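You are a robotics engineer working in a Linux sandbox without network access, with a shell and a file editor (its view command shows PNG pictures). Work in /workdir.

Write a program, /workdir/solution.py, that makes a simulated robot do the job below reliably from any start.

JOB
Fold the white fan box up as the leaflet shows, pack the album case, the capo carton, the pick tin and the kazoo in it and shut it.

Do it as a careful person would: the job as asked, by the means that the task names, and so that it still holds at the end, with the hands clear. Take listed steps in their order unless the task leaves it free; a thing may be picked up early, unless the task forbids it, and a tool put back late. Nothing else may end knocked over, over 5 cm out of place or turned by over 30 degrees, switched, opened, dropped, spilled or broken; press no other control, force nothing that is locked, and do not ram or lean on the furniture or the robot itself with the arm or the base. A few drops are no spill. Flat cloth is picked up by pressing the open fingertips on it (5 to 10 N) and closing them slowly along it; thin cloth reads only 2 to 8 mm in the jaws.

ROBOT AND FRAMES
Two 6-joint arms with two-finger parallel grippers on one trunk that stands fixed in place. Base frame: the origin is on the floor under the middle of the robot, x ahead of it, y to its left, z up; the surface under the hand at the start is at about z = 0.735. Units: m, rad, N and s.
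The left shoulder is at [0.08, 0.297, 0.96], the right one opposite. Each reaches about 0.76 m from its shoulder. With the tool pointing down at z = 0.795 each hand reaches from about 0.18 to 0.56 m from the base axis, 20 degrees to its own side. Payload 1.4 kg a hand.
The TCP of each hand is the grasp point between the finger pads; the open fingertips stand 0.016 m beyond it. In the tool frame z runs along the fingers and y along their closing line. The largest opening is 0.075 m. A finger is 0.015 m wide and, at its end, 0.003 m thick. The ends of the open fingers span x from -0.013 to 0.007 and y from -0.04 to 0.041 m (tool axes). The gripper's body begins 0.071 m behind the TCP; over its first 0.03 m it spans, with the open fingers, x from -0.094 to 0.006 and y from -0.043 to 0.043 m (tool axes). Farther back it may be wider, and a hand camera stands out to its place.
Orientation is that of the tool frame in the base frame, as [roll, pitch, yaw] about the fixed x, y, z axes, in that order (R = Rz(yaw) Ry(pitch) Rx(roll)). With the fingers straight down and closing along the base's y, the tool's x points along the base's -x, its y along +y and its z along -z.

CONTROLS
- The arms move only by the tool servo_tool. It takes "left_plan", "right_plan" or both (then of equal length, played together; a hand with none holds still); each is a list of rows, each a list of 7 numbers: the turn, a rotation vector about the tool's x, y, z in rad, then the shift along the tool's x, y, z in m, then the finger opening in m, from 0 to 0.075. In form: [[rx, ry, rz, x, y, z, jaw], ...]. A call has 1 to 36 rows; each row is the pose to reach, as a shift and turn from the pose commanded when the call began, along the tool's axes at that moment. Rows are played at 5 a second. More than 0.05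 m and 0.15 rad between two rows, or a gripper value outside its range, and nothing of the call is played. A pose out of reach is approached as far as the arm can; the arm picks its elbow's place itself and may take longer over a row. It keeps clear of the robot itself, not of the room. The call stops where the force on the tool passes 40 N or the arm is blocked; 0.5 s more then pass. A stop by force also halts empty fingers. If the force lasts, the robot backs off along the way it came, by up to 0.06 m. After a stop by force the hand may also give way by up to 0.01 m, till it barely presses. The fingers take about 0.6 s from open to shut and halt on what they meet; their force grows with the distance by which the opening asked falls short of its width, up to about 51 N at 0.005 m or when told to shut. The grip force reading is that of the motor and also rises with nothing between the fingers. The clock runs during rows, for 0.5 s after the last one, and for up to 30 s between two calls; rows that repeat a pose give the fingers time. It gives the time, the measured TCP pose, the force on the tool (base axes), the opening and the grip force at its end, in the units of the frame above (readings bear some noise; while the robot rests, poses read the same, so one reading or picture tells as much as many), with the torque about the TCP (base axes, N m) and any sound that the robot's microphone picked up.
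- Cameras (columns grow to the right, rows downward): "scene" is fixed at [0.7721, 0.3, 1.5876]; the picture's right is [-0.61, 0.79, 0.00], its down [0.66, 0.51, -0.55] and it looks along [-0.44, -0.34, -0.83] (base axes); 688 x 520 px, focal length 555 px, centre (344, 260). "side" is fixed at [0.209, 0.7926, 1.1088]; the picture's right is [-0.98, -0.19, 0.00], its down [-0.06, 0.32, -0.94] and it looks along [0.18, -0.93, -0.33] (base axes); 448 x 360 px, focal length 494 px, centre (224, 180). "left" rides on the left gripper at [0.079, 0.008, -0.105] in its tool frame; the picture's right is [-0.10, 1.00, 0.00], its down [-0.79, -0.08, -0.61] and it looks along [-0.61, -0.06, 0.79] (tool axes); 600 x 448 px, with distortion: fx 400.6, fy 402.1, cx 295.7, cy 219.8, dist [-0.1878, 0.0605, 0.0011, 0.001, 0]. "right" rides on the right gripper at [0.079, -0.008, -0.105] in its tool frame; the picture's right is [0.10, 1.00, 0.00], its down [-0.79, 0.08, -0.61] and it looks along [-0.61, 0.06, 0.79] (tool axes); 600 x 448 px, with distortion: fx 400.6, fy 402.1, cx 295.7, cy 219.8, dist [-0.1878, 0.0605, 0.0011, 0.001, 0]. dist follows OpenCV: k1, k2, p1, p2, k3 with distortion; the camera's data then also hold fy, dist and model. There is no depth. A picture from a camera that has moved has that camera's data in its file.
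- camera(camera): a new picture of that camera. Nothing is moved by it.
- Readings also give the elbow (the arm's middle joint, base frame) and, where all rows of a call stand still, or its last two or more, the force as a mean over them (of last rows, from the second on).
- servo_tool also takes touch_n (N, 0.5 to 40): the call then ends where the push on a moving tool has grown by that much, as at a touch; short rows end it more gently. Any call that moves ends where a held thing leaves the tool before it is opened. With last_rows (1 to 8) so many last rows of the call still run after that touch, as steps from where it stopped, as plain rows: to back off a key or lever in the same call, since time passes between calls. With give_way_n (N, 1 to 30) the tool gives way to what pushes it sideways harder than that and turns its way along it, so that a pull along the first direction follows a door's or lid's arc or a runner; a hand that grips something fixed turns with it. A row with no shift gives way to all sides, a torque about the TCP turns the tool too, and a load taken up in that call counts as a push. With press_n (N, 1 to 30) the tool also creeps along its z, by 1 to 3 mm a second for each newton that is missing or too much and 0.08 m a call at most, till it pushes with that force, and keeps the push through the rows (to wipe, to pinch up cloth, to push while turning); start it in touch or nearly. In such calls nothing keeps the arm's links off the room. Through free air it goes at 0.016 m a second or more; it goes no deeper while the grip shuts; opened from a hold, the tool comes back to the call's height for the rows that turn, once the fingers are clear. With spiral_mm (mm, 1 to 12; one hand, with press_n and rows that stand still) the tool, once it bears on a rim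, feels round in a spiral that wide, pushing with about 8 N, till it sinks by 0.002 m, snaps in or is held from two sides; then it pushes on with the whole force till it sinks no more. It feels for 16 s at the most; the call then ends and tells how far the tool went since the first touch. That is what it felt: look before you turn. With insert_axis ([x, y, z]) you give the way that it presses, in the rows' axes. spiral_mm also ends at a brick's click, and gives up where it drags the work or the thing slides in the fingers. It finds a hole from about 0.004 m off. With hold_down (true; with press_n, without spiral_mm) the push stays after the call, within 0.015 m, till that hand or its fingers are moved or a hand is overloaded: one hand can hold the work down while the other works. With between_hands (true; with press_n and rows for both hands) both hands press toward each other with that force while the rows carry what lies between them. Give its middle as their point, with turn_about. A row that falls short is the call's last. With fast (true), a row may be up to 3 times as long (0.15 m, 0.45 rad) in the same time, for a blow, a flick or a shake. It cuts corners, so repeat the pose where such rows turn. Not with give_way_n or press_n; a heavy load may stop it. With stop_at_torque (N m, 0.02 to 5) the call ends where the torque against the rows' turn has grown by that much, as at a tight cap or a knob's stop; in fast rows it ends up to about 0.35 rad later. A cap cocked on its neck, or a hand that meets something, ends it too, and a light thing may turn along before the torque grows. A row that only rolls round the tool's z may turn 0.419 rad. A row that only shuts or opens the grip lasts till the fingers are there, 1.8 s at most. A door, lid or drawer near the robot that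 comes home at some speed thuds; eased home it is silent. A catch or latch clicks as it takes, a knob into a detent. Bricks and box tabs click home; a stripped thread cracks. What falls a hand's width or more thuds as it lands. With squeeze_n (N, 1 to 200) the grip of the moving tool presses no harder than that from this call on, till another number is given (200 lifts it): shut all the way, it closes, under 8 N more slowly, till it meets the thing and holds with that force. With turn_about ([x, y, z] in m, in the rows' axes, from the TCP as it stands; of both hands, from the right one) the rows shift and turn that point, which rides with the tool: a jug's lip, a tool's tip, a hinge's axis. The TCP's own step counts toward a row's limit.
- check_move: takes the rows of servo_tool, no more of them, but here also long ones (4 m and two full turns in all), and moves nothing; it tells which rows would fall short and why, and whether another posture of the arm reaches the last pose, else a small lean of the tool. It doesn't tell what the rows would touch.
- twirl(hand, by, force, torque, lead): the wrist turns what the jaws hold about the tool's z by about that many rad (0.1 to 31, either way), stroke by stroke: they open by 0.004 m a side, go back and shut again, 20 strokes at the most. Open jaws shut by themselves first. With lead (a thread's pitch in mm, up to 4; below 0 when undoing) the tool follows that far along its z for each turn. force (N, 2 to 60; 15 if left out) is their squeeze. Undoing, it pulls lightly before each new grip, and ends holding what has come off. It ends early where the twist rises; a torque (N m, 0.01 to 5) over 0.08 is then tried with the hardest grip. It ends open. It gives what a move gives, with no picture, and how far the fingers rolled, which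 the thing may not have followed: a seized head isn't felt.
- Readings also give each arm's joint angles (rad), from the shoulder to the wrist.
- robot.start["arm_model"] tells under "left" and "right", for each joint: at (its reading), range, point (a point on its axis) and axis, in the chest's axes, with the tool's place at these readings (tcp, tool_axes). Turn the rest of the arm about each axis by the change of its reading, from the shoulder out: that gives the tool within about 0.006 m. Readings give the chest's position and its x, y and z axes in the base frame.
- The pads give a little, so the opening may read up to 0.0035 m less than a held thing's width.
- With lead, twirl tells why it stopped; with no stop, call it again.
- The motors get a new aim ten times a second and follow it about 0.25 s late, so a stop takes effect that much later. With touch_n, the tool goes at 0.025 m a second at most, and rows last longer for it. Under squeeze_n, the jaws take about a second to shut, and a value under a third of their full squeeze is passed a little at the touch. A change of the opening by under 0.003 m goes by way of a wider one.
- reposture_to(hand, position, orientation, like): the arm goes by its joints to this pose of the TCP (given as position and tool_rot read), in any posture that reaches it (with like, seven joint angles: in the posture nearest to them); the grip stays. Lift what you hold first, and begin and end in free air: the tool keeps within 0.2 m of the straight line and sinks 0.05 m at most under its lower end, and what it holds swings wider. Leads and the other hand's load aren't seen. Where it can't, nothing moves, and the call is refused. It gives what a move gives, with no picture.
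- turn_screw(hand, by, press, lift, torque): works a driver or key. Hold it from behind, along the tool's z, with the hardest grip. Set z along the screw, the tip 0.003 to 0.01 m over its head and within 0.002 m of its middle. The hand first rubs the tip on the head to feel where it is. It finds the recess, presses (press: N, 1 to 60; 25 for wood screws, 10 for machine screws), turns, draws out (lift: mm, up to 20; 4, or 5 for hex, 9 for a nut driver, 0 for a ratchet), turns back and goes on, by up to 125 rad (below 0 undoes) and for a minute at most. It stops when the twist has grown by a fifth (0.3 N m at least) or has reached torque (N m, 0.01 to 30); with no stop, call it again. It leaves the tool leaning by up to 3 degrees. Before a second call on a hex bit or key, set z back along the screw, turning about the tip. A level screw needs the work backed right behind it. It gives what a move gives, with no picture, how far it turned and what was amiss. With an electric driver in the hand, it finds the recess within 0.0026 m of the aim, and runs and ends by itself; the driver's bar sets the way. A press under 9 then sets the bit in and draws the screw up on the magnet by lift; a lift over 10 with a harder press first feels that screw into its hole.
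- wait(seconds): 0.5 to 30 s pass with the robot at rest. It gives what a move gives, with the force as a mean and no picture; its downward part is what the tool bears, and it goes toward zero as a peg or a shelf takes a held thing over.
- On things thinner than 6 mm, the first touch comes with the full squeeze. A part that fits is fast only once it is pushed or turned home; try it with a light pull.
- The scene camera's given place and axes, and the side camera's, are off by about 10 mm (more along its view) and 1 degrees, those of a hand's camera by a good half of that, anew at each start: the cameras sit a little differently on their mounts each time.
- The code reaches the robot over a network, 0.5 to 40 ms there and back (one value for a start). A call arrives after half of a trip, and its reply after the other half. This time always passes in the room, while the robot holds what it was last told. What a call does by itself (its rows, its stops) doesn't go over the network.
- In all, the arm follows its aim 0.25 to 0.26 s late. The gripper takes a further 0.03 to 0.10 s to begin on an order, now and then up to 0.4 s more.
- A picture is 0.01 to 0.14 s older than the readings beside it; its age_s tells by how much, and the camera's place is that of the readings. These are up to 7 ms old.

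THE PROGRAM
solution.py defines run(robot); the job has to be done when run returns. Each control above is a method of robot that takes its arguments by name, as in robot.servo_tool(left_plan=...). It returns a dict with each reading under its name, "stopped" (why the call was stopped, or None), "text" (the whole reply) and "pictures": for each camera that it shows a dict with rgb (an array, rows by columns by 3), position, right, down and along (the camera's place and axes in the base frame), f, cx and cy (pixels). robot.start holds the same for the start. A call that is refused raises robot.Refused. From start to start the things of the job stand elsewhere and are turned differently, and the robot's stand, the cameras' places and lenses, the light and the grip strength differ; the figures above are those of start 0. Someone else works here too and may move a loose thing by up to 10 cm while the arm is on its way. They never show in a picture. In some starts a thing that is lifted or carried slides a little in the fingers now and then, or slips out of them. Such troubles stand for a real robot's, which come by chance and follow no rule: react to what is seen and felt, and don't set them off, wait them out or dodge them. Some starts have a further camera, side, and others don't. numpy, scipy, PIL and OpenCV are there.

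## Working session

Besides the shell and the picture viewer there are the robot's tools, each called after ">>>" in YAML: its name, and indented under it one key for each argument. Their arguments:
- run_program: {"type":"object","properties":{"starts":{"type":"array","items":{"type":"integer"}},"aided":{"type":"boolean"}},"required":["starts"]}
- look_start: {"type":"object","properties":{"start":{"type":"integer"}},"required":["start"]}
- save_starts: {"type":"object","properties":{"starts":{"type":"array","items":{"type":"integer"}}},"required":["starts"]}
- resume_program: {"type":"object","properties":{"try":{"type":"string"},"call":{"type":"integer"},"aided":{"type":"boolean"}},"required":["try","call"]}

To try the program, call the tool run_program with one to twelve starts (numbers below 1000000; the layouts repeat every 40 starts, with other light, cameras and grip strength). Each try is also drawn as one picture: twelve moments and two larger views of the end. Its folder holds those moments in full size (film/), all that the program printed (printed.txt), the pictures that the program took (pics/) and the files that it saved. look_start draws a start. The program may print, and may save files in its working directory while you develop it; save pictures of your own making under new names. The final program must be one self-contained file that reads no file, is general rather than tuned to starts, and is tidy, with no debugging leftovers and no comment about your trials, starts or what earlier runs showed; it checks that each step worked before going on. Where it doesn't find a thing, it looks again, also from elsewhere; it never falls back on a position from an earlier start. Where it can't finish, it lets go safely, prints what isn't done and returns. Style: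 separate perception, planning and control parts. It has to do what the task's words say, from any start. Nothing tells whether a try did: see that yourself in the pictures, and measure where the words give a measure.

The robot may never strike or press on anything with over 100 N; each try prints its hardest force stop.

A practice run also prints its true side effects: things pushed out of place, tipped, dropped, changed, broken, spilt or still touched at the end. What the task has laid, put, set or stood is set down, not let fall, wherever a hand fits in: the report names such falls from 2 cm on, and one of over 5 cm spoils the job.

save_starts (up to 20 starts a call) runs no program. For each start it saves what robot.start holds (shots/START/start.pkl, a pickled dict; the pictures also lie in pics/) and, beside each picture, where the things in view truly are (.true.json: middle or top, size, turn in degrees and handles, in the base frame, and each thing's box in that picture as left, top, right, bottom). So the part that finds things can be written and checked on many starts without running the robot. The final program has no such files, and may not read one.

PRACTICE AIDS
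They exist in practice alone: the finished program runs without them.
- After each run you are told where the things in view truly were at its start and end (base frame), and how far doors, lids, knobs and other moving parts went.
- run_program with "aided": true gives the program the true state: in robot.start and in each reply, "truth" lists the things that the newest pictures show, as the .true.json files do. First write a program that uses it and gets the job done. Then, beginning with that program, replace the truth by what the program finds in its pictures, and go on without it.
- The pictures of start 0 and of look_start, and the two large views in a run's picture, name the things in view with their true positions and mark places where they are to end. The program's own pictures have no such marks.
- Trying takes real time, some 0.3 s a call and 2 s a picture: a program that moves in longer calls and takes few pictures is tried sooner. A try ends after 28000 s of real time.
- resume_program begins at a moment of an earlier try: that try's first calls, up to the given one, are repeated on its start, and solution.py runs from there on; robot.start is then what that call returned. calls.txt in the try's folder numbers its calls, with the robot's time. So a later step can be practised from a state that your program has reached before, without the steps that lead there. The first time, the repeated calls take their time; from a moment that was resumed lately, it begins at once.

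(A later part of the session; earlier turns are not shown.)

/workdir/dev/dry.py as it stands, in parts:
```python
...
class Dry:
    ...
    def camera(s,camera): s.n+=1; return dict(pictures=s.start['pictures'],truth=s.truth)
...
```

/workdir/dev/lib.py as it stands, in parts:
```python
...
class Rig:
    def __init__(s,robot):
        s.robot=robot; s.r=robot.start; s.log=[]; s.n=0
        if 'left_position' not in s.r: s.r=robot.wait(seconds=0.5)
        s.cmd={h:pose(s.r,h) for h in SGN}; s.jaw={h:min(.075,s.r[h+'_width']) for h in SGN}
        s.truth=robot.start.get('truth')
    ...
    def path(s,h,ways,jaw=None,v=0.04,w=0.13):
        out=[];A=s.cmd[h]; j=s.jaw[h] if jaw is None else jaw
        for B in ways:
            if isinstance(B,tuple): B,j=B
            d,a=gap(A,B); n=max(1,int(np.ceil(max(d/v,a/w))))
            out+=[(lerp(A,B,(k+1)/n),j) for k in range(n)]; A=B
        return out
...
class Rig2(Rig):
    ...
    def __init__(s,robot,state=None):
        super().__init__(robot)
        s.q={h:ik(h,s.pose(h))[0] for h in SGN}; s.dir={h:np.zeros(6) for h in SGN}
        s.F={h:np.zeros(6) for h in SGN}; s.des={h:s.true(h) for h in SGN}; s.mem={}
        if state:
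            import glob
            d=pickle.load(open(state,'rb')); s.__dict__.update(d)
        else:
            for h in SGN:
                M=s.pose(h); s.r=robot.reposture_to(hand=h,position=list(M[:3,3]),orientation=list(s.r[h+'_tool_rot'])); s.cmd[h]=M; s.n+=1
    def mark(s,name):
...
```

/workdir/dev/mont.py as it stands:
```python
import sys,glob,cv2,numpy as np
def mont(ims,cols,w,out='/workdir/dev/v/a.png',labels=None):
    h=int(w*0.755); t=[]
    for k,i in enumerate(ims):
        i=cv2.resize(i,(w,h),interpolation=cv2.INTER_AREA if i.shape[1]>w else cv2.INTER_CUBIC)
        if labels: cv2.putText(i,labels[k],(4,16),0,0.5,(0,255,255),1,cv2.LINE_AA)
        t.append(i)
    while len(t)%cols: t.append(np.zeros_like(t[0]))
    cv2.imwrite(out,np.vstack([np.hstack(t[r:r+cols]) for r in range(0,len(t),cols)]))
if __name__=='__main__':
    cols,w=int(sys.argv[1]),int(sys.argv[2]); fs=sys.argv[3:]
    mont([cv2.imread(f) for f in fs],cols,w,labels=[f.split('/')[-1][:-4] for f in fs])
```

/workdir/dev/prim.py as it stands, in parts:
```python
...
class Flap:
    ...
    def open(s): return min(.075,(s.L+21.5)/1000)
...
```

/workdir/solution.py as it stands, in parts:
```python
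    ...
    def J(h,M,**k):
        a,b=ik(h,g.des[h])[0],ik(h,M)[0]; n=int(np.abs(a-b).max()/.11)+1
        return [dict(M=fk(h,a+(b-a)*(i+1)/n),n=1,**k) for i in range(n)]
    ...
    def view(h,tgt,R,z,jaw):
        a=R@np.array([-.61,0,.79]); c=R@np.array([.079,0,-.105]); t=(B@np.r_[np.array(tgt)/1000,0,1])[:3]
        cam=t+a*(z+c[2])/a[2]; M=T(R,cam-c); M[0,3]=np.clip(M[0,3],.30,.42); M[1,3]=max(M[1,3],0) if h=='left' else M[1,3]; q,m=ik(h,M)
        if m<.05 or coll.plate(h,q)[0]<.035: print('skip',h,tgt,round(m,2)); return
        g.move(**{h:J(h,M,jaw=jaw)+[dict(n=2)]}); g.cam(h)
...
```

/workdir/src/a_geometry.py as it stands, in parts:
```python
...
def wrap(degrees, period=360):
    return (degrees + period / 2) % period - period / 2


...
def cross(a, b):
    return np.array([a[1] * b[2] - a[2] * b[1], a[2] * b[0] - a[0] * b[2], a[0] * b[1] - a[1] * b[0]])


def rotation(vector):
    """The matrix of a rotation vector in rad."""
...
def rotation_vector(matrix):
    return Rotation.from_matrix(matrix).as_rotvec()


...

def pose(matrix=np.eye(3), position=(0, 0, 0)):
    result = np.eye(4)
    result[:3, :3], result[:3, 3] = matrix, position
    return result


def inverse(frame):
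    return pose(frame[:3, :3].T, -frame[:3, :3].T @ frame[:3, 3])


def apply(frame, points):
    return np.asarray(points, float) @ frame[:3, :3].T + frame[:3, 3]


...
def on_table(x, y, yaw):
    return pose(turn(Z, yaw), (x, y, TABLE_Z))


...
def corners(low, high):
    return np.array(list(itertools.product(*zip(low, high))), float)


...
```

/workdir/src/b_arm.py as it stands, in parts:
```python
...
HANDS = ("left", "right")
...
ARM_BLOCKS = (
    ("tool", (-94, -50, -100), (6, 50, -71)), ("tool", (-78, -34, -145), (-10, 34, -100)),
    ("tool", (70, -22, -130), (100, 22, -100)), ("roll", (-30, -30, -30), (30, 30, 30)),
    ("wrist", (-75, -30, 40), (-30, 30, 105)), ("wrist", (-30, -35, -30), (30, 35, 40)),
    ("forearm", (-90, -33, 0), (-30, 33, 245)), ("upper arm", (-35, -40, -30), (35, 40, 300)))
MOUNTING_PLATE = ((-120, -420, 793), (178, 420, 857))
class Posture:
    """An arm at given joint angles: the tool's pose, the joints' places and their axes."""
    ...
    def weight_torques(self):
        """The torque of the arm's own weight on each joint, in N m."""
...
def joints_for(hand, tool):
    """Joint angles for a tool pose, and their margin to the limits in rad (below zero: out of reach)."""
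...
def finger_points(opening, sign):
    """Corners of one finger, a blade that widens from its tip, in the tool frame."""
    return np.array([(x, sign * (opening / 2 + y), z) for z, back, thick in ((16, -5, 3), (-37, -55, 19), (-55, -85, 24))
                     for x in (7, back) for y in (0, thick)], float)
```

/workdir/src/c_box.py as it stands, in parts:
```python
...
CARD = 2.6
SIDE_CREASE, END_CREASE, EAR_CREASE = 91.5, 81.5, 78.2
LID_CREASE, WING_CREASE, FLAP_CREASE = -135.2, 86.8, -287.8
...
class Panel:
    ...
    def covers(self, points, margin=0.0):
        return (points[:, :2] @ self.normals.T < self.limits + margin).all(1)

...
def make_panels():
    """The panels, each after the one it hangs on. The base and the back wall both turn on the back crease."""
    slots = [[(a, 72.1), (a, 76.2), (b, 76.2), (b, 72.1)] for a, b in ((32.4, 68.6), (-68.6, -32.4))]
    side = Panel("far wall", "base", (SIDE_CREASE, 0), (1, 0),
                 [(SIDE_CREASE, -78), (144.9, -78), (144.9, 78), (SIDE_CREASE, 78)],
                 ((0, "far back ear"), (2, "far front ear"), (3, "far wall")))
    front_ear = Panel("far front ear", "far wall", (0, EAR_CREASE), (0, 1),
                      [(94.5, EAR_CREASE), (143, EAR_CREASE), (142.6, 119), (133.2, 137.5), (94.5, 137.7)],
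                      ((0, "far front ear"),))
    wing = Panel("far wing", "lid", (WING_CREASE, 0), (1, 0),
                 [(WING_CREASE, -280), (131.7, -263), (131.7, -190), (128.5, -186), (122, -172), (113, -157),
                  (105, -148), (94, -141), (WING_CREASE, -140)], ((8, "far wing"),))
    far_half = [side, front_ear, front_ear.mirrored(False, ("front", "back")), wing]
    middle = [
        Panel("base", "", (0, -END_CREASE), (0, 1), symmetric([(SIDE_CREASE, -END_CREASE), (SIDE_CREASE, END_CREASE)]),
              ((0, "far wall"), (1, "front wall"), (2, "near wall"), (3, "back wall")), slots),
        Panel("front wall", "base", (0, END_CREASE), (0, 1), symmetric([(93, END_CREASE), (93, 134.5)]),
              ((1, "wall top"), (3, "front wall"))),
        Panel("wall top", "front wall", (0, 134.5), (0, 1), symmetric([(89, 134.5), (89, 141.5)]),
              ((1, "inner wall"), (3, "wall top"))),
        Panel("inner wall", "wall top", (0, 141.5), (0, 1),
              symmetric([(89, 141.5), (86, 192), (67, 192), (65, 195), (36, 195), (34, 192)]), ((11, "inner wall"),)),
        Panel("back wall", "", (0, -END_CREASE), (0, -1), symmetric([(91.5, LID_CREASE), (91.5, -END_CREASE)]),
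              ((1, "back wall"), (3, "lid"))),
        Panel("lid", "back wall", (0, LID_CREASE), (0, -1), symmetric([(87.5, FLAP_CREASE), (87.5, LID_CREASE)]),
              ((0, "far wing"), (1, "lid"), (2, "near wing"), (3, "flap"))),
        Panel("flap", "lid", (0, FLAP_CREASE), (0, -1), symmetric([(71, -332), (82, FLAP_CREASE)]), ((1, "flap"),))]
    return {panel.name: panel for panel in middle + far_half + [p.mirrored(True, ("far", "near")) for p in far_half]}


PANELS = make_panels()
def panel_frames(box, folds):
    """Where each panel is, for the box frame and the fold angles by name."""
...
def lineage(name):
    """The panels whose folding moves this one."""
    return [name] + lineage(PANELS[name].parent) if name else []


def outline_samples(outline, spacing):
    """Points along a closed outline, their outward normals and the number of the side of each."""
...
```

```bash
cd /workdir/src
cat > e_vision.py <<'E'
from b_arm import *
from c_box import *
# ======================================================================================================================
# Perception: pictures and edges
# ======================================================================================================================


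def tool_reading(reply, hand):
    return pose(Rotation.from_euler("xyz", reply[hand + "_tool_rot"]).as_matrix(),
                1000 * np.array(reply[hand + "_position"]))


class View:
    """One picture with its lens, its camera's nominal pose and the arms' readings."""

    def __init__(self, camera, picture, readings):
        self.camera = camera
        self.rgb = np.asarray(picture["rgb"], np.uint8)
        self.height, self.width = self.rgb.shape[:2]
        self.focal = np.array([picture["f"], picture.get("fy", picture["f"])], float)
        self.centre = np.array([picture["cx"], picture["cy"]], float) - 0.5
        self.distortion = np.array(picture.get("dist", np.zeros(5)), float)
        left, _, right = np.linalg.svd(np.column_stack([picture["right"], picture["down"], picture["along"]]))
        self.nominal = pose(left @ right, 1000 * np.array(picture["position"]))
        self.tools = {hand: tool_reading(readings, hand) for hand in HANDS}
        self.joints = {hand: joints_for(hand, self.tools[hand])[0] for hand in HANDS}
        self.openings = {hand: 1000 * readings[hand + "_width"] for hand in HANDS}
        colour = cv2.GaussianBlur(self.rgb.astype(np.float32), (0, 0), 0.7) + 6
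        self.light = (colour[..., 1] + colour[..., 2]) / 2
        self.level = cv2.blur(cv2.dilate(self.light, np.ones((9, 9))), (5, 5)) + 15
        self.blueness = cv2.GaussianBlur((colour[..., 2] - colour[..., 0]) / self.level, (0, 0), 0.6)

    def pixels(self, points):
        """Where points given in the camera's frame show."""
        depth = np.maximum(points[..., 2], 1e-3)
        x, y = points[..., 0] / depth, points[..., 1] / depth
        if self.distortion.any():
            k1, k2, p1, p2, k3 = self.distortion
            radius = np.minimum(x * x + y * y, 2.0)
            scale = 1 + radius * (k1 + radius * (k2 + radius * k3))
            x, y = (x * scale + 2 * p1 * x * y + p2 * (radius + 2 * x * x),
                    y * scale + 2 * p2 * x * y + p1 * (radius + 2 * y * y))
        return np.stack([x, y], -1) * self.focal + self.centre

    def inside(self, pixels, border=4):
        return ((pixels > border) & (pixels < [self.width - 1 - border, self.height - 1 - border])).all(-1)

    def read(self, image, pixels):
        """The image's values at a grid of pixels."""
        pixels = pixels.astype(np.float32)
        return cv2.remap(image, pixels[..., 0], pixels[..., 1], cv2.INTER_LINEAR, borderMode=cv2.BORDER_REPLICATE)


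BRIGHT_INSIDE, ANY_STEP, DARK_INSIDE = 1, 0, -1


@dataclass
class Edges:
    """Points on a model's edges as one camera should see them."""
    points: np.ndarray     # in the base frame
    pixels: np.ndarray
    normals: np.ndarray    # outward, in the picture
    gains: np.ndarray      # pixels along the normal for each mm that the point moves along the base axes
    kinds: np.ndarray
    weights: np.ndarray
    owners: np.ndarray     # the part that each belongs to

    def __len__(self):
        return len(self.points)

    def only(self, keep):
        return Edges(*(values[keep] for values in vars(self).values()))


def project_edges(view, eye, points, outwards, tangents, kinds, lines, owners, spacing):
    """Edge points seen from the camera pose eye. One straight line counts as a few measurements at the most."""
    axes = eye[:3, :3]
    local = (points - eye[:3, 3]) @ axes
    pixels = view.pixels(local)
    slopes = np.stack([view.pixels(local + axis) - pixels for axis in axes], -1)
    along = np.einsum("nij,nj->ni", slopes, tangents)
    scale = np.linalg.norm(along, axis=1) + 1e-9
    normals = np.column_stack([along[:, 1], -along[:, 0]]) / scale[:, None]
    normals *= np.sign(np.einsum("ni,nij,nj->n", normals, slopes, outwards) + 1e-12)[:, None]
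    keep = view.inside(pixels) & (local[:, 2] > 30)
    spans = scale * spacing * keep
    totals = np.bincount(lines, spans)[lines] + 1e-9
    weights = spans / totals * 4 * np.tanh(totals / 60)
    gains = np.einsum("ni,nij->nj", normals, slopes)
    return Edges(points, pixels, normals, gains, kinds, weights, owners).only(keep)


def edge_profiles(view, edges, reach, open_pixels=None):
    """How much each edge point's picture looks like its edge, from -reach to reach pixels along the normal.

    Returns the strength of the step there and its likeness from 0 to 1.
    """
    offsets = np.arange(-reach - 1, reach + 2)
    grid = edges.pixels[:, None] + offsets[:, None] * edges.normals[:, None]
    tangents = 2 * edges.normals[:, None, ::-1] * [1, -1]
    lights = [view.read(view.light, grid + side * tangents) for side in (-1, 0, 1)]
    light = sum(lights) / 3
    blue = sum(view.read(view.blueness, grid + side * tangents) for side in (-1, 0, 1)) / 3
    level = view.read(view.level, grid[:, 1:-1])
    step = (light[:, :-2] - light[:, 2:]) / level
    kinds = edges.kinds[:, None]
    step = np.where(kinds == ANY_STEP, np.abs(step), np.maximum(step * kinds, 0))
    tint = np.maximum(blue[:, :-2] - blue[:, 2:], 0) * (kinds != DARK_INSIDE)
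    strength = np.hypot(step, np.where(step > 0.2, 0, 1.3 * tint))
    strength = np.maximum(strength - 0.7 * np.abs(lights[0] - lights[2])[:, 1:-1] / level, 0)
    strength *= view.inside(grid[:, 1:-1], 1)
    if open_pixels is not None:
        strength *= view.read(open_pixels, grid[:, 1:-1])
    peaks = strength >= maximum_filter1d(strength, 3, axis=1)
    return strength, peaks * strength ** 2 / (strength ** 2 + 0.05 ** 2)


def nearest_steps(strength, likeness, tolerance):
    """For each profile, the offset in pixels of the best step near its middle and that step's likeness."""
    reach = strength.shape[1] // 2
    offsets = np.arange(-reach, reach + 1)
    best = np.clip((likeness * np.exp(-0.5 * (offsets / tolerance) ** 2)).argmax(1), 1, 2 * reach - 1)
    rows = np.arange(len(best))
    before, peak, after = (strength[rows, best + k] for k in (-1, 0, 1))
    return offsets[best] + np.clip((before - after) / np.minimum(2 * (before - 2 * peak + after), -1e-6), -0.5, 0.5), \
        likeness[rows, best]


def best_deviation(likeness, weights, start, gains, random):
    """The deviation, in units of a standard normal prior, that lays most edge points on steps of their profiles.

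    Edge point i lands at start[i] + gains[i] @ deviation pixels from the middle of its profile.
    """
    _, spreads, directions = np.linalg.svd(gains * np.sqrt(weights / weights.sum())[:, None], full_matrices=False)
    count = max(1, int((spreads > 0.25).sum()))
    spreads, directions = spreads[:count], directions[:count]
    gains = (gains @ directions.T).astype(np.float32)
    middle = (start + likeness.shape[1] // 2).astype(np.float32)
    rows = np.arange(len(likeness)) * likeness.shape[1]
    swarm = random.standard_normal((2500, count)) * 1.2
    swarm[0] = 0
    blur = max(spreads[0] / 4, 1.5)
    while True:
        smooth = gaussian_filter1d(maximum_filter1d(likeness, 2 * int(blur / 2) + 1, axis=1), blur * 0.6, axis=1)
        smooth = smooth * (1.0 + 0.5 / blur) - 0.7 * gaussian_filter1d(smooth, 4 * blur, axis=1)
        smooth[:, [0, -1]] = 0
        for _ in range(2):
            places = np.clip(swarm.astype(np.float32) @ gains.T + middle + 0.5, 0, likeness.shape[1] - 1).astype(int)
            scores = 2 * smooth.ravel()[places + rows] @ weights - 0.5 * (swarm ** 2).sum(1)
            best = swarm[np.argsort(-scores)[:40]]
            jitter = random.standard_normal((760, count)) * np.minimum(0.8, blur / spreads)
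            swarm = np.vstack([best, np.tile(best, (19, 1)) + jitter * (random.random(jitter.shape) < 0.5)])
        if blur <= 1.5:
            return best[0] @ directions
        blur = max(blur * 0.6, 1.5)


# ======================================================================================================================
# Perception: where the box is and how the arms and cameras truly stand
# ======================================================================================================================

SPACING = 4.0
SAG = np.radians([0.0, 0.02, 0.3, 0.5, 0.0, 0.0])      # rad for each N m of the arm's own weight
SLACK = np.radians([0.1, 0.1, 0.15, 0.25, 0.25, 0.25])  # the part of the joints' error that changes with the posture


def panel_samples(panel):
    """Flat points and normals on a panel's edges, their line numbers and the fold that each lies on, if any."""
    points, normals, lines = outline_samples(panel.outline, SPACING)
    folds = np.array([dict(panel.creases).get(line, "") for line in lines], object)
    for number, hole in enumerate(panel.holes):
        more = outline_samples(np.array(hole), SPACING)
        points, normals = np.vstack([points, more[0]]), np.vstack([normals, more[1]])
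        lines, folds = np.r_[lines, more[2] + 4 * (number + 1)], np.r_[folds, [""] * len(more[2])]
    return points, normals, lines, folds


PANEL_SAMPLES = {name: panel_samples(panel) for name, panel in PANELS.items()}
PANEL_NAMES = list(PANELS)


def card_on_rays(frames, eye, points):
    """Which sight lines meet card before their point, and which behind it."""
    before, behind = np.zeros((2, len(points)), bool)
    reach = np.linalg.norm(points - eye, axis=1)
    for name, frame in frames.items():
        back = inverse(frame)
        start, ends = apply(back, eye), apply(back, points)
        with np.errstate(divide="ignore", invalid="ignore"):
            share = np.nan_to_num((CARD / 2 - start[2]) / (ends[:, 2] - start[2]), posinf=-1, neginf=-1)
        meets = (share > 0) & PANELS[name].covers(start + share[:, None] * (ends - start))
        before |= meets & ((1 - share) * reach > 0.5)
        behind |= meets & (share > 1)
    return before, behind


def box_edges(view, eye, box, folds, names=PANEL_NAMES):
    """The edges of the faces of the card that are turned to the camera."""
    frames = panel_frames(box, folds)
    parts = []
    for name in names:
        frame = frames[name]
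        points, normals, lines, on_fold = PANEL_SAMPLES[name]
        local_eye = apply(inverse(frame), eye[:3, 3])
        bends = [abs(folds.get(fold, 0) + folds.get("base", 0) * (fold == "back wall")) if fold else 90
                 for fold in on_fold]
        points = points + Z * CARD * (local_eye[2] > CARD / 2)
        sight = local_eye - points
        sight /= np.linalg.norm(sight, axis=1)[:, None]
        keep = (np.array(bends) > 30) & (np.abs(sight[:, 2]) > 0.08)
        cut_shows = ((sight * normals).sum(1) > 0.3) & (on_fold == "")
        number = PANEL_NAMES.index(name)
        parts.append([values[keep] for values in (
            apply(frame, points), normals @ frame[:3, :3].T, np.cross(normals, Z) @ frame[:3, :3].T, cut_shows,
            on_fold != "", lines + 20 * number, np.full(len(points), number))])
    points, outwards, tangents, cut_shows, folded, lines, owners = map(np.concatenate, zip(*parts))
    hidden, _ = card_on_rays(frames, eye[:3, 3], points - 0.5 * outwards)
    _, card_behind = card_on_rays(frames, eye[:3, 3], points + 1.2 * outwards)
    kinds = np.where(~cut_shows & (card_behind | folded), ANY_STEP, BRIGHT_INSIDE)
    trust = np.where(folded, np.where(card_behind, 0.15, 0.4), np.where(kinds == ANY_STEP, 0.6, 1.0))
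    shown = ~hidden
    edges = project_edges(view, eye, points[shown], outwards[shown], tangents[shown], kinds[shown], lines[shown],
                          np.flatnonzero(shown), SPACING)
    return replace(edges, weights=edges.weights * trust[edges.owners], owners=owners[edges.owners])


class Belief:
    """A Kalman filter's mean and covariance, with named parts."""

    def __init__(self, spreads):
        sizes = np.cumsum([0] + [len(spread) for spread in spreads.values()])
        self.parts = {name: slice(start, end) for name, start, end in zip(spreads, sizes, sizes[1:])}
        self.mean = np.zeros(sizes[-1])
        self.covariance = np.diag(np.concatenate(list(spreads.values())) ** 2.0)

    def __getitem__(self, name):
        return self.mean[self.parts[name]]

    def spread(self, name):
        return np.sqrt(np.diag(self.covariance)[self.parts[name]])

    def loosen(self, name, spread):
        part = self.parts[name]
        self.covariance[part, part] += np.diag(np.broadcast_to(spread, part.stop - part.start) ** 2.0)

    def fade(self, name, kept, spread):
        """Keeps only a share of what is known of a part whose own spread is given."""
        part = self.parts[name]
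        self.mean[part] *= kept
        self.covariance[part] *= kept
        self.covariance[:, part] *= kept
        self.loosen(name, np.sqrt(1 - kept ** 2) * np.asarray(spread, float))

    def reset(self, name, value, spread):
        self.fade(name, 0.0, spread)
        self.mean[self.parts[name]] = value

    def copy(self):
        twin = Belief.__new__(Belief)
        twin.parts, twin.mean, twin.covariance = self.parts, self.mean.copy(), self.covariance.copy()
        return twin

    def root(self):
        return np.linalg.cholesky(self.covariance + 1e-12 * np.eye(len(self.mean)))

    def updated(self, slopes, residuals, precisions):
        """The belief after measurements that are linear in the deviation from the mean."""
        root = self.root()
        gains = slopes @ root
        shrunk = np.linalg.inv(np.eye(len(root)) + gains.T @ (gains * precisions[:, None]))
        result = self.copy()
        result.mean += root @ shrunk @ gains.T @ (precisions * residuals)
        result.covariance = root @ (shrunk + shrunk.T) @ root.T / 2
        return result


def first_belief():
    degree = np.radians(1)
    spreads = {"box": [200.0, 200.0, 60.0]}
    spreads.update({name: [0.05] for name in PANELS})
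    for hand in HANDS:
        spreads[hand + " joints"] = np.radians([1.0, 1.2, 2.5, 2.5, 2.5, 2.5])
        spreads[hand + " slack"] = SLACK
        spreads[hand] = [0.6 * degree] * 3 + [4.0, 4.0, 6.0]
    spreads["scene"] = spreads["side"] = [degree] * 3 + [10.0, 10.0, 18.0]
    return Belief(spreads)


def true_posture(belief, hand, joints):
    """The arm as it truly stands, without a load, at these readings."""
    sag = SAG * Posture(hand, joints).weight_torques()
    return Posture(hand, joints + sag + belief[hand + " joints"] + belief[hand + " slack"])


def camera_pose(belief, view):
    error = belief[view.camera]
    nominal = view.nominal
    if view.camera in HANDS:
        mount = inverse(view.tools[view.camera]) @ nominal
        nominal = true_posture(belief, view.camera, view.joints[view.camera]).tool @ mount
    return nominal @ pose(rotation(error[:3]), error[3:])


def box_frame(belief):
    return on_table(*belief["box"])


def fold_angles(belief):
    return {name: float(belief[name][0]) for name in PANELS}


def turning_slope(edges, point, axis):
    """Pixels along each normal for a rad that the edges turn about an axis."""
    return np.cross(edges.points - point, edges.gains) @ axis


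def camera_slopes(belief, view, edges, with_joints=True):
    """How the edges move in the picture with the errors of the camera's mount and of its arm."""
    eye = camera_pose(belief, view)
    slopes = np.zeros((len(edges), len(belief.mean)))
    slopes[:, belief.parts[view.camera]] = -np.hstack([turning_slope(edges, eye[:3, 3], eye[:3, :3]),
                                                       edges.gains @ eye[:3, :3]])
    if view.camera in HANDS and with_joints:
        arm = true_posture(belief, view.camera, view.joints[view.camera])
        joints = -np.column_stack([turning_slope(edges, place, axis) for place, axis in zip(arm.places, arm.axes)])
        slopes[:, belief.parts[view.camera + " joints"]] = slopes[:, belief.parts[view.camera + " slack"]] = joints
    return slopes


def box_slopes(belief, view, edges):
    """How the box's edges move in the picture with every part of the belief."""
    box = box_frame(belief)
    slopes = camera_slopes(belief, view, edges)
    slopes[:, belief.parts["box"]] = np.column_stack(
        [edges.gains[:, :2], np.radians(turning_slope(edges, box[:3, 3], Z))])
    for name, frame in panel_frames(box, fold_angles(belief)).items():
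        moved = np.array([name in lineage(owner) for owner in PANEL_NAMES])[edges.owners]
        slope = turning_slope(edges, apply(frame, PANELS[name].pivot), frame[:3, :3] @ PANELS[name].axis)
        slopes[:, belief.parts[name].start] = np.radians(slope) * moved
    return slopes


def hand_outline(opening):
    """Convex pieces of a gripper in the tool frame."""
    rail = corners((-94, -60, -90), (-22, 60, -62))
    return [finger_points(opening, -1), finger_points(opening, 1), rail]


def free_pixels(belief, view):
    """1 where no part of the robot stands in the picture, else 0."""
    to_camera = inverse(camera_pose(belief, view))
    mask = np.ones((view.height, view.width), np.float32)
    pieces = [] if view.camera in HANDS else [corners(*MOUNTING_PLATE)]
    for hand in HANDS:
        links = true_posture(belief, hand, view.joints[hand]).links()
        pieces += [apply(links["tool"], piece) for piece in hand_outline(view.openings[hand])]
        if hand != view.camera:
            pieces += [apply(links[link], corners(low, high)) for link, low, high in ARM_BLOCKS]
    for piece in pieces:
        local = apply(to_camera, piece)
        local = local[local[:, 2] > 20]
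        if len(local) > 2:
            outline = np.clip(view.pixels(local), -3000, 3000).astype(np.int32)
            cv2.fillConvexPoly(mask, cv2.convexHull(outline), 0)
    rim = 21 if view.camera in HANDS else 11
    return cv2.erode(mask, np.ones((rim, rim)))


def unmasked(edges, view, free):
    return edges.only(view.read(free, edges.pixels[None])[0] > 0.99) if len(edges) else edges


def fit_edges(view, prior, start, model, free, random, search_rounds=2):
    """Fits a model to a picture. model(belief) gives its edges and their slopes.

    Returns the new belief, the edges at the end and how well each of them matched, from 0 to 1.
    """
    belief = start.copy()
    root = prior.root()
    for _ in range(search_rounds):
        edges, slopes = model(belief)
        if len(edges) < 12:
            return prior, edges, np.zeros(len(edges))
        chosen = np.arange(0, len(edges), 1 + len(edges) // 320)
        few, gains = edges.only(chosen), slopes[chosen] @ root
        offset = slopes[chosen] @ (prior.mean - belief.mean)
        reach = int(np.clip(np.percentile(2.7 * np.linalg.norm(gains, axis=1) + np.abs(offset), 85), 8, 150))
        _, likeness = edge_profiles(view, few, reach, free)
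        weights = few.weights * len(edges) / len(few)
        belief.mean = prior.mean + root @ best_deviation(likeness, weights, offset, gains, random)
    for tolerance in (4.0, 2.5, 1.5, 1.2, 1.0):
        edges, slopes = model(belief)
        if len(edges) < 12:
            return prior, edges, np.zeros(len(edges))
        offsets, likeness = nearest_steps(*edge_profiles(view, edges, 8, free), tolerance)
        noise = np.hypot(0.5, 0.35 * np.linalg.norm(edges.gains, axis=1))
        matched = likeness / (1 + (offsets / (tolerance * np.maximum(noise, 1))) ** 2) ** 2
        belief = prior.updated(slopes, offsets + slopes @ (belief.mean - prior.mean),
                               edges.weights * matched / noise ** 2)
    return belief, edges, matched
E
cat > ../dev/t_cal.py <<'E'
import sys,pickle,time; sys.path[:0]=['/workdir/src','/workdir/dev']
from e_vision import *
import e_vision as V
from mont import mont
np.set_printoptions(precision=2,suppress=True,linewidth=170)
def load(run):
    L=pickle.load(open(f'/workdir/runs/{run}/log.pkl','rb')); out=[]
    for l in L:
        if l.get('cam'): out.append(View(l['cam'],l['pic'],l['r']))
    b=[t for t in L[0]['truth'] if t['name']=='white fan box'][0]
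    return out,np.array([b['centre'][0]*1000,b['centre'][1]*1000,wrap(b['yaw']+180)])
def draw(view,edges,m,free=None):
    im=cv2.resize(view.rgb[:,:,::-1],None,fx=2,fy=2)
    if free is not None: im[cv2.resize(free,None,fx=2,fy=2)<.5,0]=140
    for p,k,w in zip(edges.pixels,m,edges.kinds): cv2.circle(im,tuple((p*2+.5).round().astype(int)),2,(0,200,0) if k>.4 else (0,0,255) if w else (255,0,255),-1)
    return im
def fit(view,b,rng):
    free=free_pixels(b,view)
    def model(x):
        e=unmasked(box_edges(view,camera_pose(x,view),box_frame(x),fold_angles(x)),view,free); return e,box_slopes(x,view,e)
    return (*fit_edges(view,b,b,model,free,rng),free)
if __name__=='__main__':
    rng=np.random.default_rng(0); ims=[]
    for run in sys.argv[1:]:
        views,tr=load(run); b=first_belief(); b.reset('box',tr,[.5,.5,.4]); out=[]
        for v in views:
            t=time.time()
            if v.camera in HANDS: b.fade(v.camera+' slack',0,SLACK)
            b,e,m,free=fit(v,b,rng); q=(m@e.weights)/max(e.weights.sum(),1e-9)
            print(v.camera,len(e),'w %.0f q %.2f t %.2f'%(e.weights.sum(),q,time.time()-t),b['box']-tr,np.degrees(b[v.camera+' slack']) if v.camera in HANDS else ''); ims.append(draw(v,e,m,free)); out.append((v,camera_pose(b,v),box_frame(b),q))
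        for h in HANDS: print(h,np.degrees(b[h+' joints']),np.degrees(b[h][:3]),b[h][3:],b.spread(h)[3:])
        pickle.dump(out,open(f'/tmp/cal_{run}.pkl','wb'))
    mont(ims[:12],4,480)
E
cd ..; python3 dev/t_cal.py 059_start8
```

```text
scene 174 w 20 q 0.71 t 0.07 [ 0.01 -0.01  0.17] 
side 418 w 31 q 0.71 t 0.06 [ 0.02 -0.01  0.25] 
right 279 w 53 q 0.71 t 0.15 [ 0.1  -0.02  0.28] [ 0.   -0.01  0.   -0.03  0.01  0.01]
right 201 w 42 q 0.78 t 0.08 [0.27 0.04 0.18] [ 0.06  0.1   0.17 -0.02  0.1  -0.07]
right 245 w 49 q 0.68 t 0.07 [0.36 0.03 0.24] [ 0.04  0.06  0.12 -0.    0.13 -0.01]
right 281 w 61 q 0.68 t 0.07 [ 0.57 -0.04  0.51] [ 0.02 -0.04 -0.23  0.01  0.21 -0.02]
right 164 w 41 q 0.61 t 0.06 [0.83 0.1  0.33] [-0.04  0.12  0.14 -0.31  0.12 -0.13]
right 236 w 44 q 0.74 t 0.07 [1.29 0.22 0.35] [-0.11 -0.14 -0.29 -0.06 -0.07 -0.01]
right 132 w 24 q 0.71 t 0.06 [1.4  0.27 0.3 ] [-0.09 -0.04 -0.09 -0.11  0.03  0.28]
right 307 w 62 q 0.67 t 0.09 [1.47 0.2  0.51] [ 0.02  0.04 -0.04 -0.18 -0.13 -0.  ]
right 262 w 58 q 0.71 t 0.08 [1.55 0.27 0.39] [ 0.01  0.02 -0.11 -0.02  0.07 -0.05]
right 289 w 47 q 0.67 t 0.08 [1.68 0.3  0.39] [-0.09  0.02  0.04  0.15  0.14 -0.22]
left 277 w 47 q 0.83 t 0.14 [1.67 0.33 0.4 ] [ 0.    0.   -0.   -0.01  0.01 -0.01]
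left 233 w 42 q 0.77 t 0.07 [1.62 0.37 0.43] [ 0.03 -0.01 -0.03 -0.05 -0.05 -0.13]
left 197 w 48 q 0.80 t 0.07 [1.62 0.39 0.41] [-0.07  0.04  0.04  0.   -0.03  0.19]
left 274 w 49 q 0.80 t 0.07 [1.56 0.45 0.45] [-0.02  0.07  0.09 -0.02 -0.06 -0.11]
left 285 w 51 q 0.77 t 0.07 [1.57 0.45 0.44] [ 0.07  0.   -0.01 -0.04  0.02 -0.15]
left [-0.23  0.45 -1.87  0.36  0.18 -0.81] [ 0.67 -0.17  0.04] [-1.99 -3.57  4.76] [1.33 0.98 1.64]
right [ 0.96 -1.8   1.34 -3.78  2.08  1.72] [0.1  0.09 0.32] [-1.08 -0.89 -7.6 ] [1.3  0.53 0.61]
```

View /workdir/dev/v/a.png

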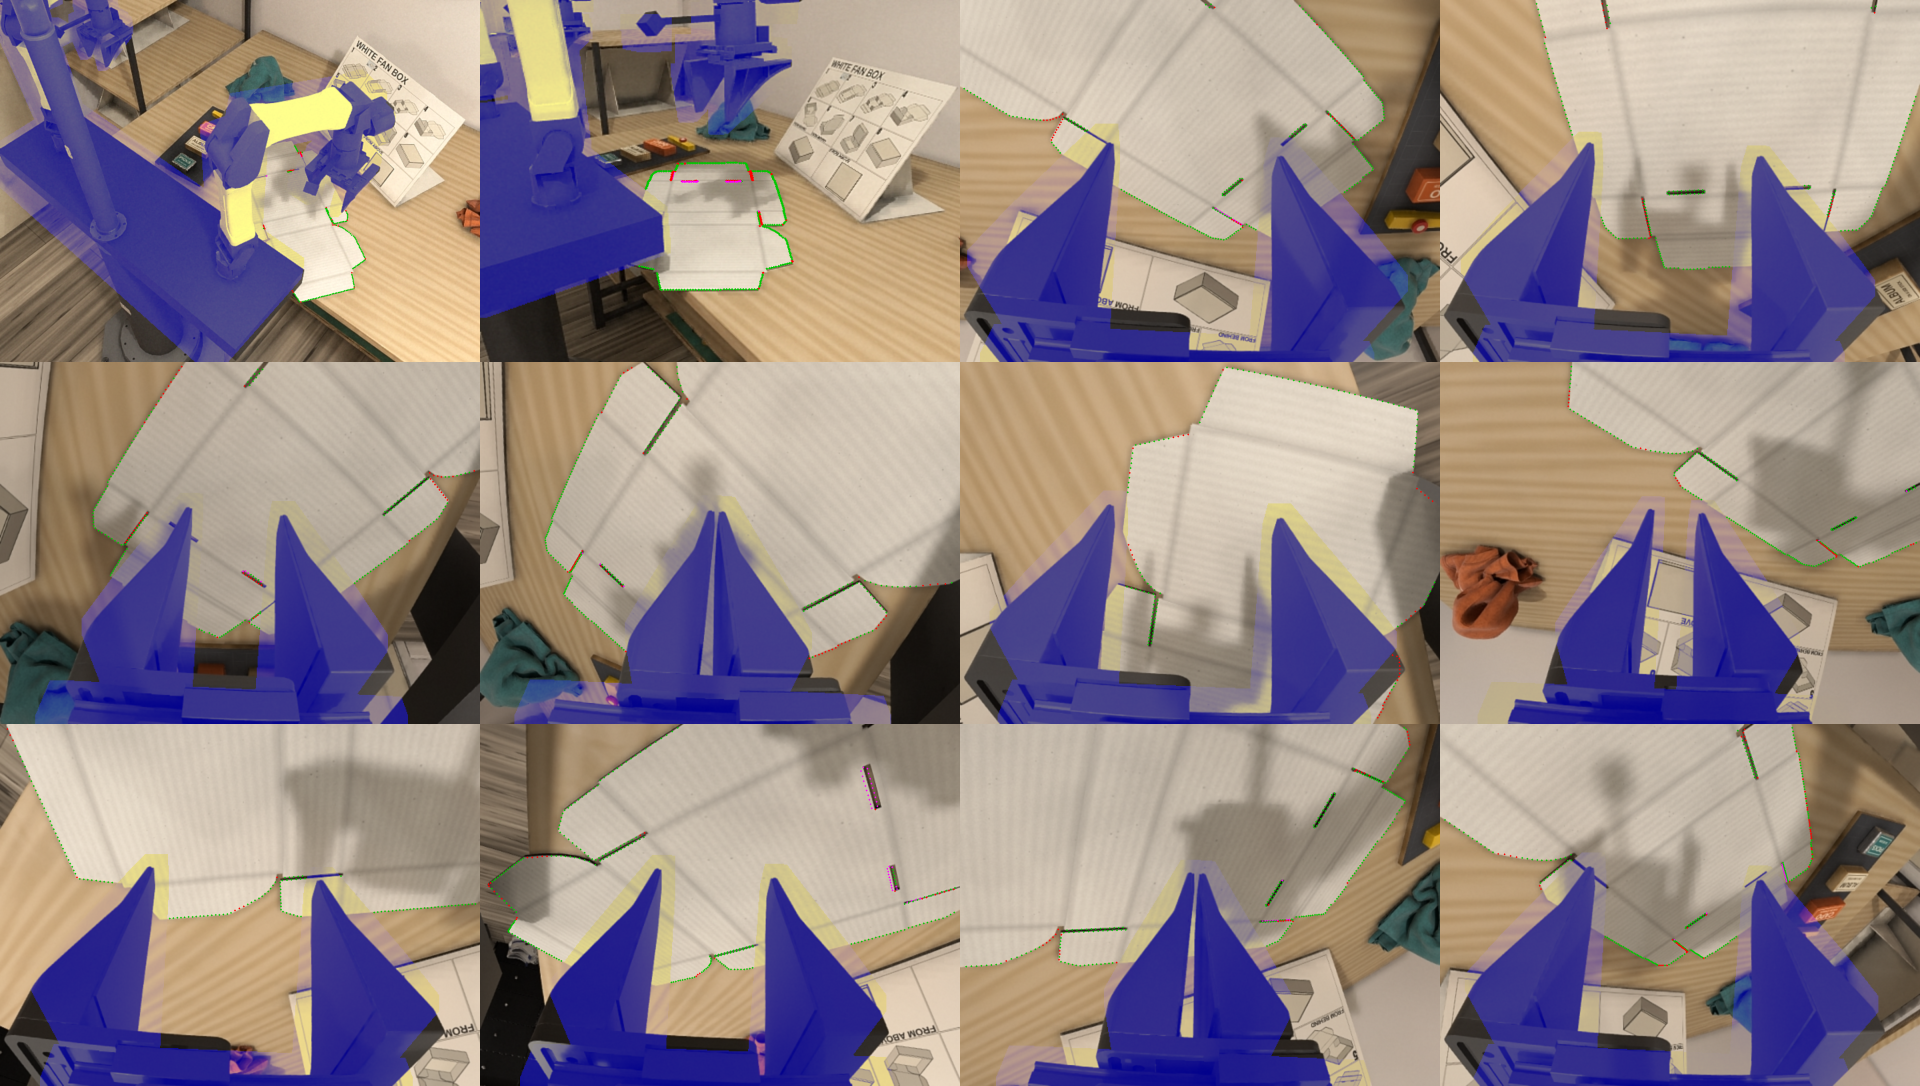

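```bash
cd /workdir; python3 - <<'E'
s=open('src/e_vision.py').read()
s=s.replace("""        cut_shows = ((sight * normals).sum(1) > 0.3) & (on_fold == "")
""","""        cut_shows = ((sight * normals).sum(1) > 0.3) & (on_fold == "") | (lines >= len(PANELS[name].outline))
""").replace("rail = corners((-94, -60, -90), (-22, 60, -62))","rail = corners((-94, -opening / 2 - 28, -90), (-22, opening / 2 + 28, -54))")
open('src/e_vision.py','w').write(s)
E
cat > dev/t_geo.py <<'E'
from t_cal import *
import collections
runs=['059_start2','059_start8','059_start12','059_start19']; rng=np.random.default_rng(0); acc=collections.defaultdict(list); D=[]
for run in runs:
    views,tr=load(run); b=first_belief(); b.reset('box',tr,[.5,.5,.4])
    for v in views:
        if v.camera in HANDS: b.fade(v.camera+' slack',0,SLACK)
        b,e,m,free=fit(v,b,rng)
        if v.camera not in HANDS: continue
        f=b.copy(); f.loosen(v.camera,[.02]*3+[6]*3); f,e,m,free=fit(v,f,rng)
        off,lk=nearest_steps(*edge_profiles(v,e,8,free),3.); Bx=box_frame(f); P=apply(inverse(Bx),e.points); eye=apply(inverse(Bx),camera_pose(f,v)[:3,3])
        g=np.linalg.norm(e.gains[:,:2],axis=1); nrm=e.gains[:,:2]@Bx[:2,:2]/g[:,None]
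        for p,o,l,gg,ow,n in zip(P,off,lk,g,e.owners,nrm):
            nm=PANEL_NAMES[ow]; S=PANEL_SAMPLES[nm]; k=np.linalg.norm(S[0][:,:2]-p[:2],axis=1).argmin(); ln=S[2][k]; mid=S[0][S[2]==ln].mean(0)
            if l>.6 and gg>.8: acc[(round(abs(mid[0])),round(mid[1]))].append((o/gg,n@(eye-p)[:2]>0))
        free_=f.copy(); free_.reset('box',f['box'],[1e-3]*3); free_.loosen(v.camera,[.1]*3+[30]*3); free_.reset(v.camera+' joints',f[v.camera+' joints'],[1e-5]*6);free_.reset(v.camera+' slack',f[v.camera+' slack'],[1e-5]*6)
        ff=free_pixels(f,v)
        def model(x):
            e=unmasked(box_edges(v,camera_pose(x,v),box_frame(x),fold_angles(x)),v,ff); return e,box_slopes(x,v,e)
        r,_,_=fit_edges(v,free_,free_,model,ff,rng,0); pt=r.parts[v.camera]
        D.append((run,v.camera,v.joints[v.camera],inverse(v.tools[v.camera])@v.nominal,inverse(box_frame(r))@camera_pose(r,v),r.covariance[pt,pt],tr,v.openings[v.camera]))
for k,a in sorted(acc.items(),key=lambda t:t[0][1]):
    a=np.array(a); print(k,len(a),'away %.2f'%np.median(a[a[:,1]==0,0]) if (a[:,1]==0).sum()>3 else '','facing %.2f'%np.median(a[a[:,1]==1,0]) if a[:,1].sum()>3 else '')
pickle.dump(D,open('/tmp/D.pkl','wb'))
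E
cd dev; python3 t_geo.py
```

```text
(0, -332) 212 away -0.21 
(76, -310) 155 away -0.11 facing -0.15
(109, -272) 97 away 0.19 
(109, -271) 83 away 0.25 facing 0.45
(132, -226) 350 away 0.12 facing 0.10
(130, -188) 29 away 0.71 facing 0.86
(125, -179) 93 away 0.91 facing 0.92
(118, -164) 131 away 0.29 facing 0.27
(109, -152) 114 away -0.38 facing -0.25
(100, -144) 120 away -0.36 facing -0.46
(90, -140) 39 away -0.82 facing -1.04
(114, -138) 296 away 0.52 facing 0.08
(138, -128) 137 away -0.38 facing -0.38
(92, -108) 585 away 0.01 facing 0.15
(94, -108) 635 away -0.29 facing -0.18
(143, -99) 311 away -0.16 facing -0.18
(145, 0) 1394 away -0.24 facing -0.25
(50, 72) 397 away 0.01 facing -0.05
(32, 74) 53 away -0.47 facing -0.19
(69, 74) 56 away -0.37 facing -0.30
(50, 76) 403 away -0.40 facing -0.33
(143, 99) 347 away 0.06 facing 0.02
(93, 108) 605 away -0.30 facing -0.12
(94, 108) 648 away -0.81 facing -0.88
(138, 128) 187 away -0.36 facing -0.40
(89, 138) 47 away -0.40 facing -0.02
(114, 138) 280 away -0.04 facing -0.01
(88, 167) 520 away -0.04 facing -0.03
(76, 192) 145 away -0.05 facing -0.04
(0, 192) 309 away -0.00 facing -0.02
(50, 195) 264 away -0.02 facing -0.04
```

```bash
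cd /workdir; python3 - <<'E'
s=open('src/c_box.py').read()
s=s.replace("(128.5, -186), (122, -172), (113, -157),\n                  (105, -148), (94, -141), (WING_CREASE, -140)]","(129.2, -184), (122.6, -171.5), (113, -157),\n                  (104.7, -148.3), (94, -141.6), (WING_CREASE, -140.8)]")
s=s.replace("(144.9, -78), (144.9, 78)","(144.7, -78), (144.7, 78)").replace("[(94.5, EAR_CREASE), (143, EAR_CREASE), (142.6, 119), (133.2, 137.5), (94.5, 137.7)]","[(94.9, EAR_CREASE), (143, EAR_CREASE), (142.4, 118.7), (132.9, 137.6), (94.9, 137.9)]")
s=s.replace("[(a, 72.1), (a, 76.2), (b, 76.2), (b, 72.1)] for a, b in ((32.4, 68.6), (-68.6, -32.4))","[(a, 72.1), (a, 76.5), (b, 76.5), (b, 72.1)] for a, b in ((32.1, 68.9), (-68.9, -32.1))")
open('src/c_box.py','w').write(s)
E
cd dev; python3 t_geo.py >/dev/null; cat > t_arm.py <<'E'
from t_cal import *
from scipy.optimize import least_squares
D=pickle.load(open('/tmp/D.pkl','rb')); runs=sorted({d[0] for d in D})
G=[Posture(d[1],d[2]).weight_torques() for d in D]
W=[np.linalg.cholesky(np.linalg.inv(d[5]+np.diag([1e-3**2]*3+[.3**2]*3))).T for d in D]
def res(x,mode,out=False):
    sh=x[:18]; per=x[18:].reshape(len(runs),3+24+2); r=[]; raw=[]
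    for d,g,w in zip(D,G,W):
        p=per[runs.index(d[0])]; hi=HANDS.index(d[1]); a=p[3+12*hi:][:12]
        dq=a[:6]+sh[:6]*g*(1+p[27+hi]*(mode>=3))*(mode>=1)+sh[6:12]*np.tanh(g/.15)*(mode>=2)
        tool=Posture(d[1],d[2]+dq).tool; C=tool@d[3]@pose(rotation(a[6:9]),a[9:12]); Ct=on_table(*(d[6]+p[:3]))@d[4]; E=inverse(C)@Ct
        e=np.r_[rotation_vector(E[:3,:3]),E[:3,3]]; r.append(w@e); raw.append(np.r_[(Ct@inverse(C)@tool)[:3,3]-tool[:3,3],np.degrees(C[:3,:3]@e[:3])])
    if out: return np.array(r),np.array(raw)
    return np.r_[np.ravel(r),sh/.03,(per/np.r_[.3,.3,.3,np.tile(np.r_[[.05]*6,[.012]*3,[6]*3],2),.5,.5]).ravel()]
for mode in range(4):
    x=least_squares(res,np.zeros(18+29*len(runs)),args=(mode,),x_scale='jac',loss='soft_l1',f_scale=2,max_nfev=8).x; r,raw=res(x,mode,True)
    print(mode,'chi',np.sqrt((r**2).mean()).round(2),'mad',1.48*np.median(abs(raw),0),'sag',np.degrees(x[:6]),'bl',np.degrees(x[6:12]))
    if mode in(1,3):
        for p in x[18:].reshape(len(runs),-1): print('   ',np.degrees(p[3:9]),np.degrees(p[9:12]),p[12:15],'|',np.degrees(p[15:21]),np.degrees(p[21:24]),p[24:])
print(np.array(G).min(0),np.array(G).max(0))
E
time python3 t_arm.py
```

```text
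0 chi 7.79 mad [2.56 2.57 2.46 0.54 0.91 0.48] sag [0. 0. 0. 0. 0. 0.] bl [0. 0. 0. 0. 0. 0.]
1 chi 7.81 mad [2.49 2.63 2.39 0.55 0.9  0.47] sag [ 0.    0.   -0.    0.01 -0.08 -0.  ] bl [ 0. -0.  0.  0. -0. -0.]
    [-0.22 -0.38 -0.58 -0.98 -0.1   1.1 ] [-1.14  0.34 -0.57] [-1.86  1.73 -0.04] | [ 0.17  0.02  0.01 -0.05 -0.09 -0.12] [-0.06 -0.   -0.15] [-0.05  0.16  2.26 -0.   -0.  ]
    [ 0.16  0.15  0.08  0.18 -0.49 -1.  ] [ 0.12 -1.46  0.74] [-1.91  0.64  5.75] | [ 0.07  0.3   0.27  0.53 -0.6   1.27] [-0.08  0.02  3.91] [ 2.35  0.12  0.47 -0.    0.  ]
    [ 0.06 -0.07 -0.18 -0.41 -0.07 -0.05] [-0.33  0.01 -0.01] [1.02 2.67 9.19] | [ 0.12 -0.03 -0.07 -0.11 -0.24 -0.12] [-0.46  0.13 -0.03] [-0.4   3.46  1.98 -0.    0.  ]
    [ 0.01  0.2   0.11  0.07  0.07 -0.33] [ 1.61 -0.15  0.24] [-0.72 -0.77  3.39] | [-0.21 -0.28 -0.15 -0.28  0.32  0.12] [ 0.01 -0.93  0.08] [-0.35 -1.41 -2.9   0.    0.  ]
2 chi 7.79 mad [2.45 2.65 2.39 0.56 0.89 0.49] sag [ 0.    0.   -0.    0.02 -0.05 -0.  ] bl [-0.    0.01 -0.02  0.01 -0.02 -0.  ]
3 chi 7.78 mad [2.46 2.64 2.39 0.56 0.89 0.49] sag [ 0.    0.   -0.   -0.   -0.04 -0.  ] bl [-0.    0.01 -0.02  0.01 -0.02 -0.  ]
    [-0.21 -0.37 -0.57 -0.99 -0.1   1.11] [-1.14  0.35 -0.57] [-1.83  1.72 -0.05] | [ 0.17  0.02  0.01 -0.05 -0.09 -0.12] [-0.06 -0.   -0.15] [-0.04  0.14  2.28  0.38 -0.29]
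    [ 0.17  0.15  0.08  0.19 -0.48 -1.  ] [ 0.12 -1.45  0.74] [-1.89  0.66  5.72] | [ 0.07  0.31  0.27  0.53 -0.6   1.25] [-0.08  0.02  3.86] [ 2.35  0.1   0.47 -0.15 -0.26]
    [ 0.06 -0.06 -0.18 -0.4  -0.06 -0.05] [-0.33  0.01 -0.01] [1.   2.67 9.16] | [ 0.12 -0.03 -0.06 -0.11 -0.24 -0.12] [-0.45  0.13 -0.03] [-0.4   3.45  1.97  0.26 -0.04]
    [ 0.01  0.21  0.11  0.07  0.08 -0.32] [ 1.61 -0.15  0.24] [-0.72 -0.75  3.39] | [-0.21 -0.27 -0.15 -0.27  0.33  0.11] [ 0.01 -0.94  0.08] [-0.34 -1.41 -2.9  -0.08  0.15]
[-0.    3.05  3.71 -0.46 -0.17 -0.  ] [-0.   10.8   4.86  0.72  0.25  0.  ]
real	0m51.165s
user	0m53.992s
sys	0m0.117s
```

```bash
cd /workdir/dev; python3 - <<'E'
s=open('t_arm.py').read()
a=s.index("for mode in range(4):"); s=s[:a]+'''
def solve(mode):
    x=np.zeros(18+29*len(runs)); n=6*len(D)
    for it in range(3):
        r=res(x,mode); J=np.column_stack([(res(x+1e-5*e,mode)-r)/1e-5 for e in np.eye(len(x))]); w=np.ones(len(r)); 
        for k in range(6):
            dx=np.linalg.lstsq(J*w[:,None],-r*w,rcond=None)[0]; rr=r+J@dx; w[:n]=(1+(rr[:n]/2)**2)**-.25
        x+=dx
    return x
for mode in range(4):
    x=solve(mode); r,raw=res(x,mode,True)
    print(mode,'chi',np.sqrt((r**2).mean()).round(2),'mad',1.48*np.median(abs(raw),0),'sag',np.degrees(x[:6]),'bl',np.degrees(x[6:12]))
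    if mode in(2,3):
        for p in x[18:].reshape(len(runs),-1): print('   ',np.degrees(p[3:9]),np.degrees(p[9:12]),p[12:15],'|',np.degrees(p[15:21]),np.degrees(p[21:24]),p[24:])
'''
open('t_arm.py','w').write(s)
E
time python3 t_arm.py
```

```text
0 chi 2.51 mad [0.85 1.07 1.19 0.16 0.18 0.15] sag [0. 0. 0. 0. 0. 0.] bl [0. 0. 0. 0. 0. 0.]
1 chi 2.38 mad [0.6  0.97 1.17 0.19 0.17 0.15] sag [0.   0.07 0.12 0.66 0.7  0.  ] bl [ 0.  0. -0. -0. -0. -0.]
2 chi 2.38 mad [0.55 0.95 1.14 0.19 0.18 0.15] sag [0.   0.07 0.1  0.47 0.47 0.  ] bl [ 0.   -0.97  0.52  0.08  0.05 -0.  ]
    [ 3.   -4.15  6.13 -9.11  4.77  6.37] [-0.23  0.03 -0.17] [-7.67  0.44 -1.55] | [ 0.21 -0.41  0.25 -0.74 -0.07  0.11] [ 0.03 -0.09 -0.01] [-0.38  0.8   3.35  0.    0.  ]
    [-1.07  1.87 -2.75  1.66 -2.62 -4.42] [-0.29 -0.15  0.41] [-5.77  1.58  9.49] | [-0.66  1.29 -2.73  3.44 -2.33  3.27] [-0.01  0.15  0.31] [ 0.95 -2.19  2.23 -0.    0.  ]
    [ 0.13 -0.28 -0.03 -1.64 -0.37  0.07] [ 0.24 -0.01 -0.12] [ 3.48  4.79 10.7 ] | [-0.32 -0.56  0.45 -0.95 -1.03 -0.97] [-0.25  0.03  0.02] [-2.43  7.41  4.97  0.    0.  ]
    [-0.52  0.9  -1.63  0.56 -0.24 -1.33] [ 0.89 -0.04  0.18] [-2.82 -4.05  6.02] | [ 0.92 -1.36  1.75 -3.68  2.15  1.82] [0.06 0.23 0.52] [-0.92 -1.37 -6.55  0.    0.  ]
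3 chi 2.48 mad [0.65 1.02 1.21 0.23 0.19 0.14] sag [ 0.    0.09  0.06 -0.04  0.82  0.  ] bl [ 0.   -0.94  0.67  0.34 -0.03  0.  ]
    [ 3.   -3.99  6.13 -9.34  4.81  6.35] [-0.3   0.01 -0.18] [-7.69  0.86 -2.32] | [ 0.2  -0.62  0.23 -0.69 -0.09  0.11] [ 0.02 -0.12 -0.03] [-0.4   0.76  3.53  0.04 -0.02]
    [-1.05  2.6  -2.57  1.65 -2.49 -4.37] [-0.36 -0.22  0.37] [-5.95  1.68  9.01] | [-0.66  1.92 -2.45  3.33 -2.31  3.25] [-0.01  0.13  0.3 ] [ 0.97 -1.79  1.65 -1.11 -1.3 ]
    [ 0.07 -0.55  0.04 -1.66 -0.43  0.  ] [ 0.28  0.01 -0.09] [ 3.29  4.74 11.12] | [-0.31 -0.81  0.5  -0.85 -1.02 -0.95] [-0.27  0.04  0.04] [-2.43  7.18  5.3  -0.03 -0.2 ]
    [-0.51  1.02 -1.52  0.5  -0.22 -1.33] [ 0.87 -0.05  0.18] [-2.93 -3.95  5.75] | [ 0.88 -2.17  1.53 -3.44  2.11  1.78] [0.03 0.25 0.53] [-1.04 -1.77 -5.63 -0.45  0.98]
real	0m18.807s
user	0m20.299s
sys	0m0.059s
```

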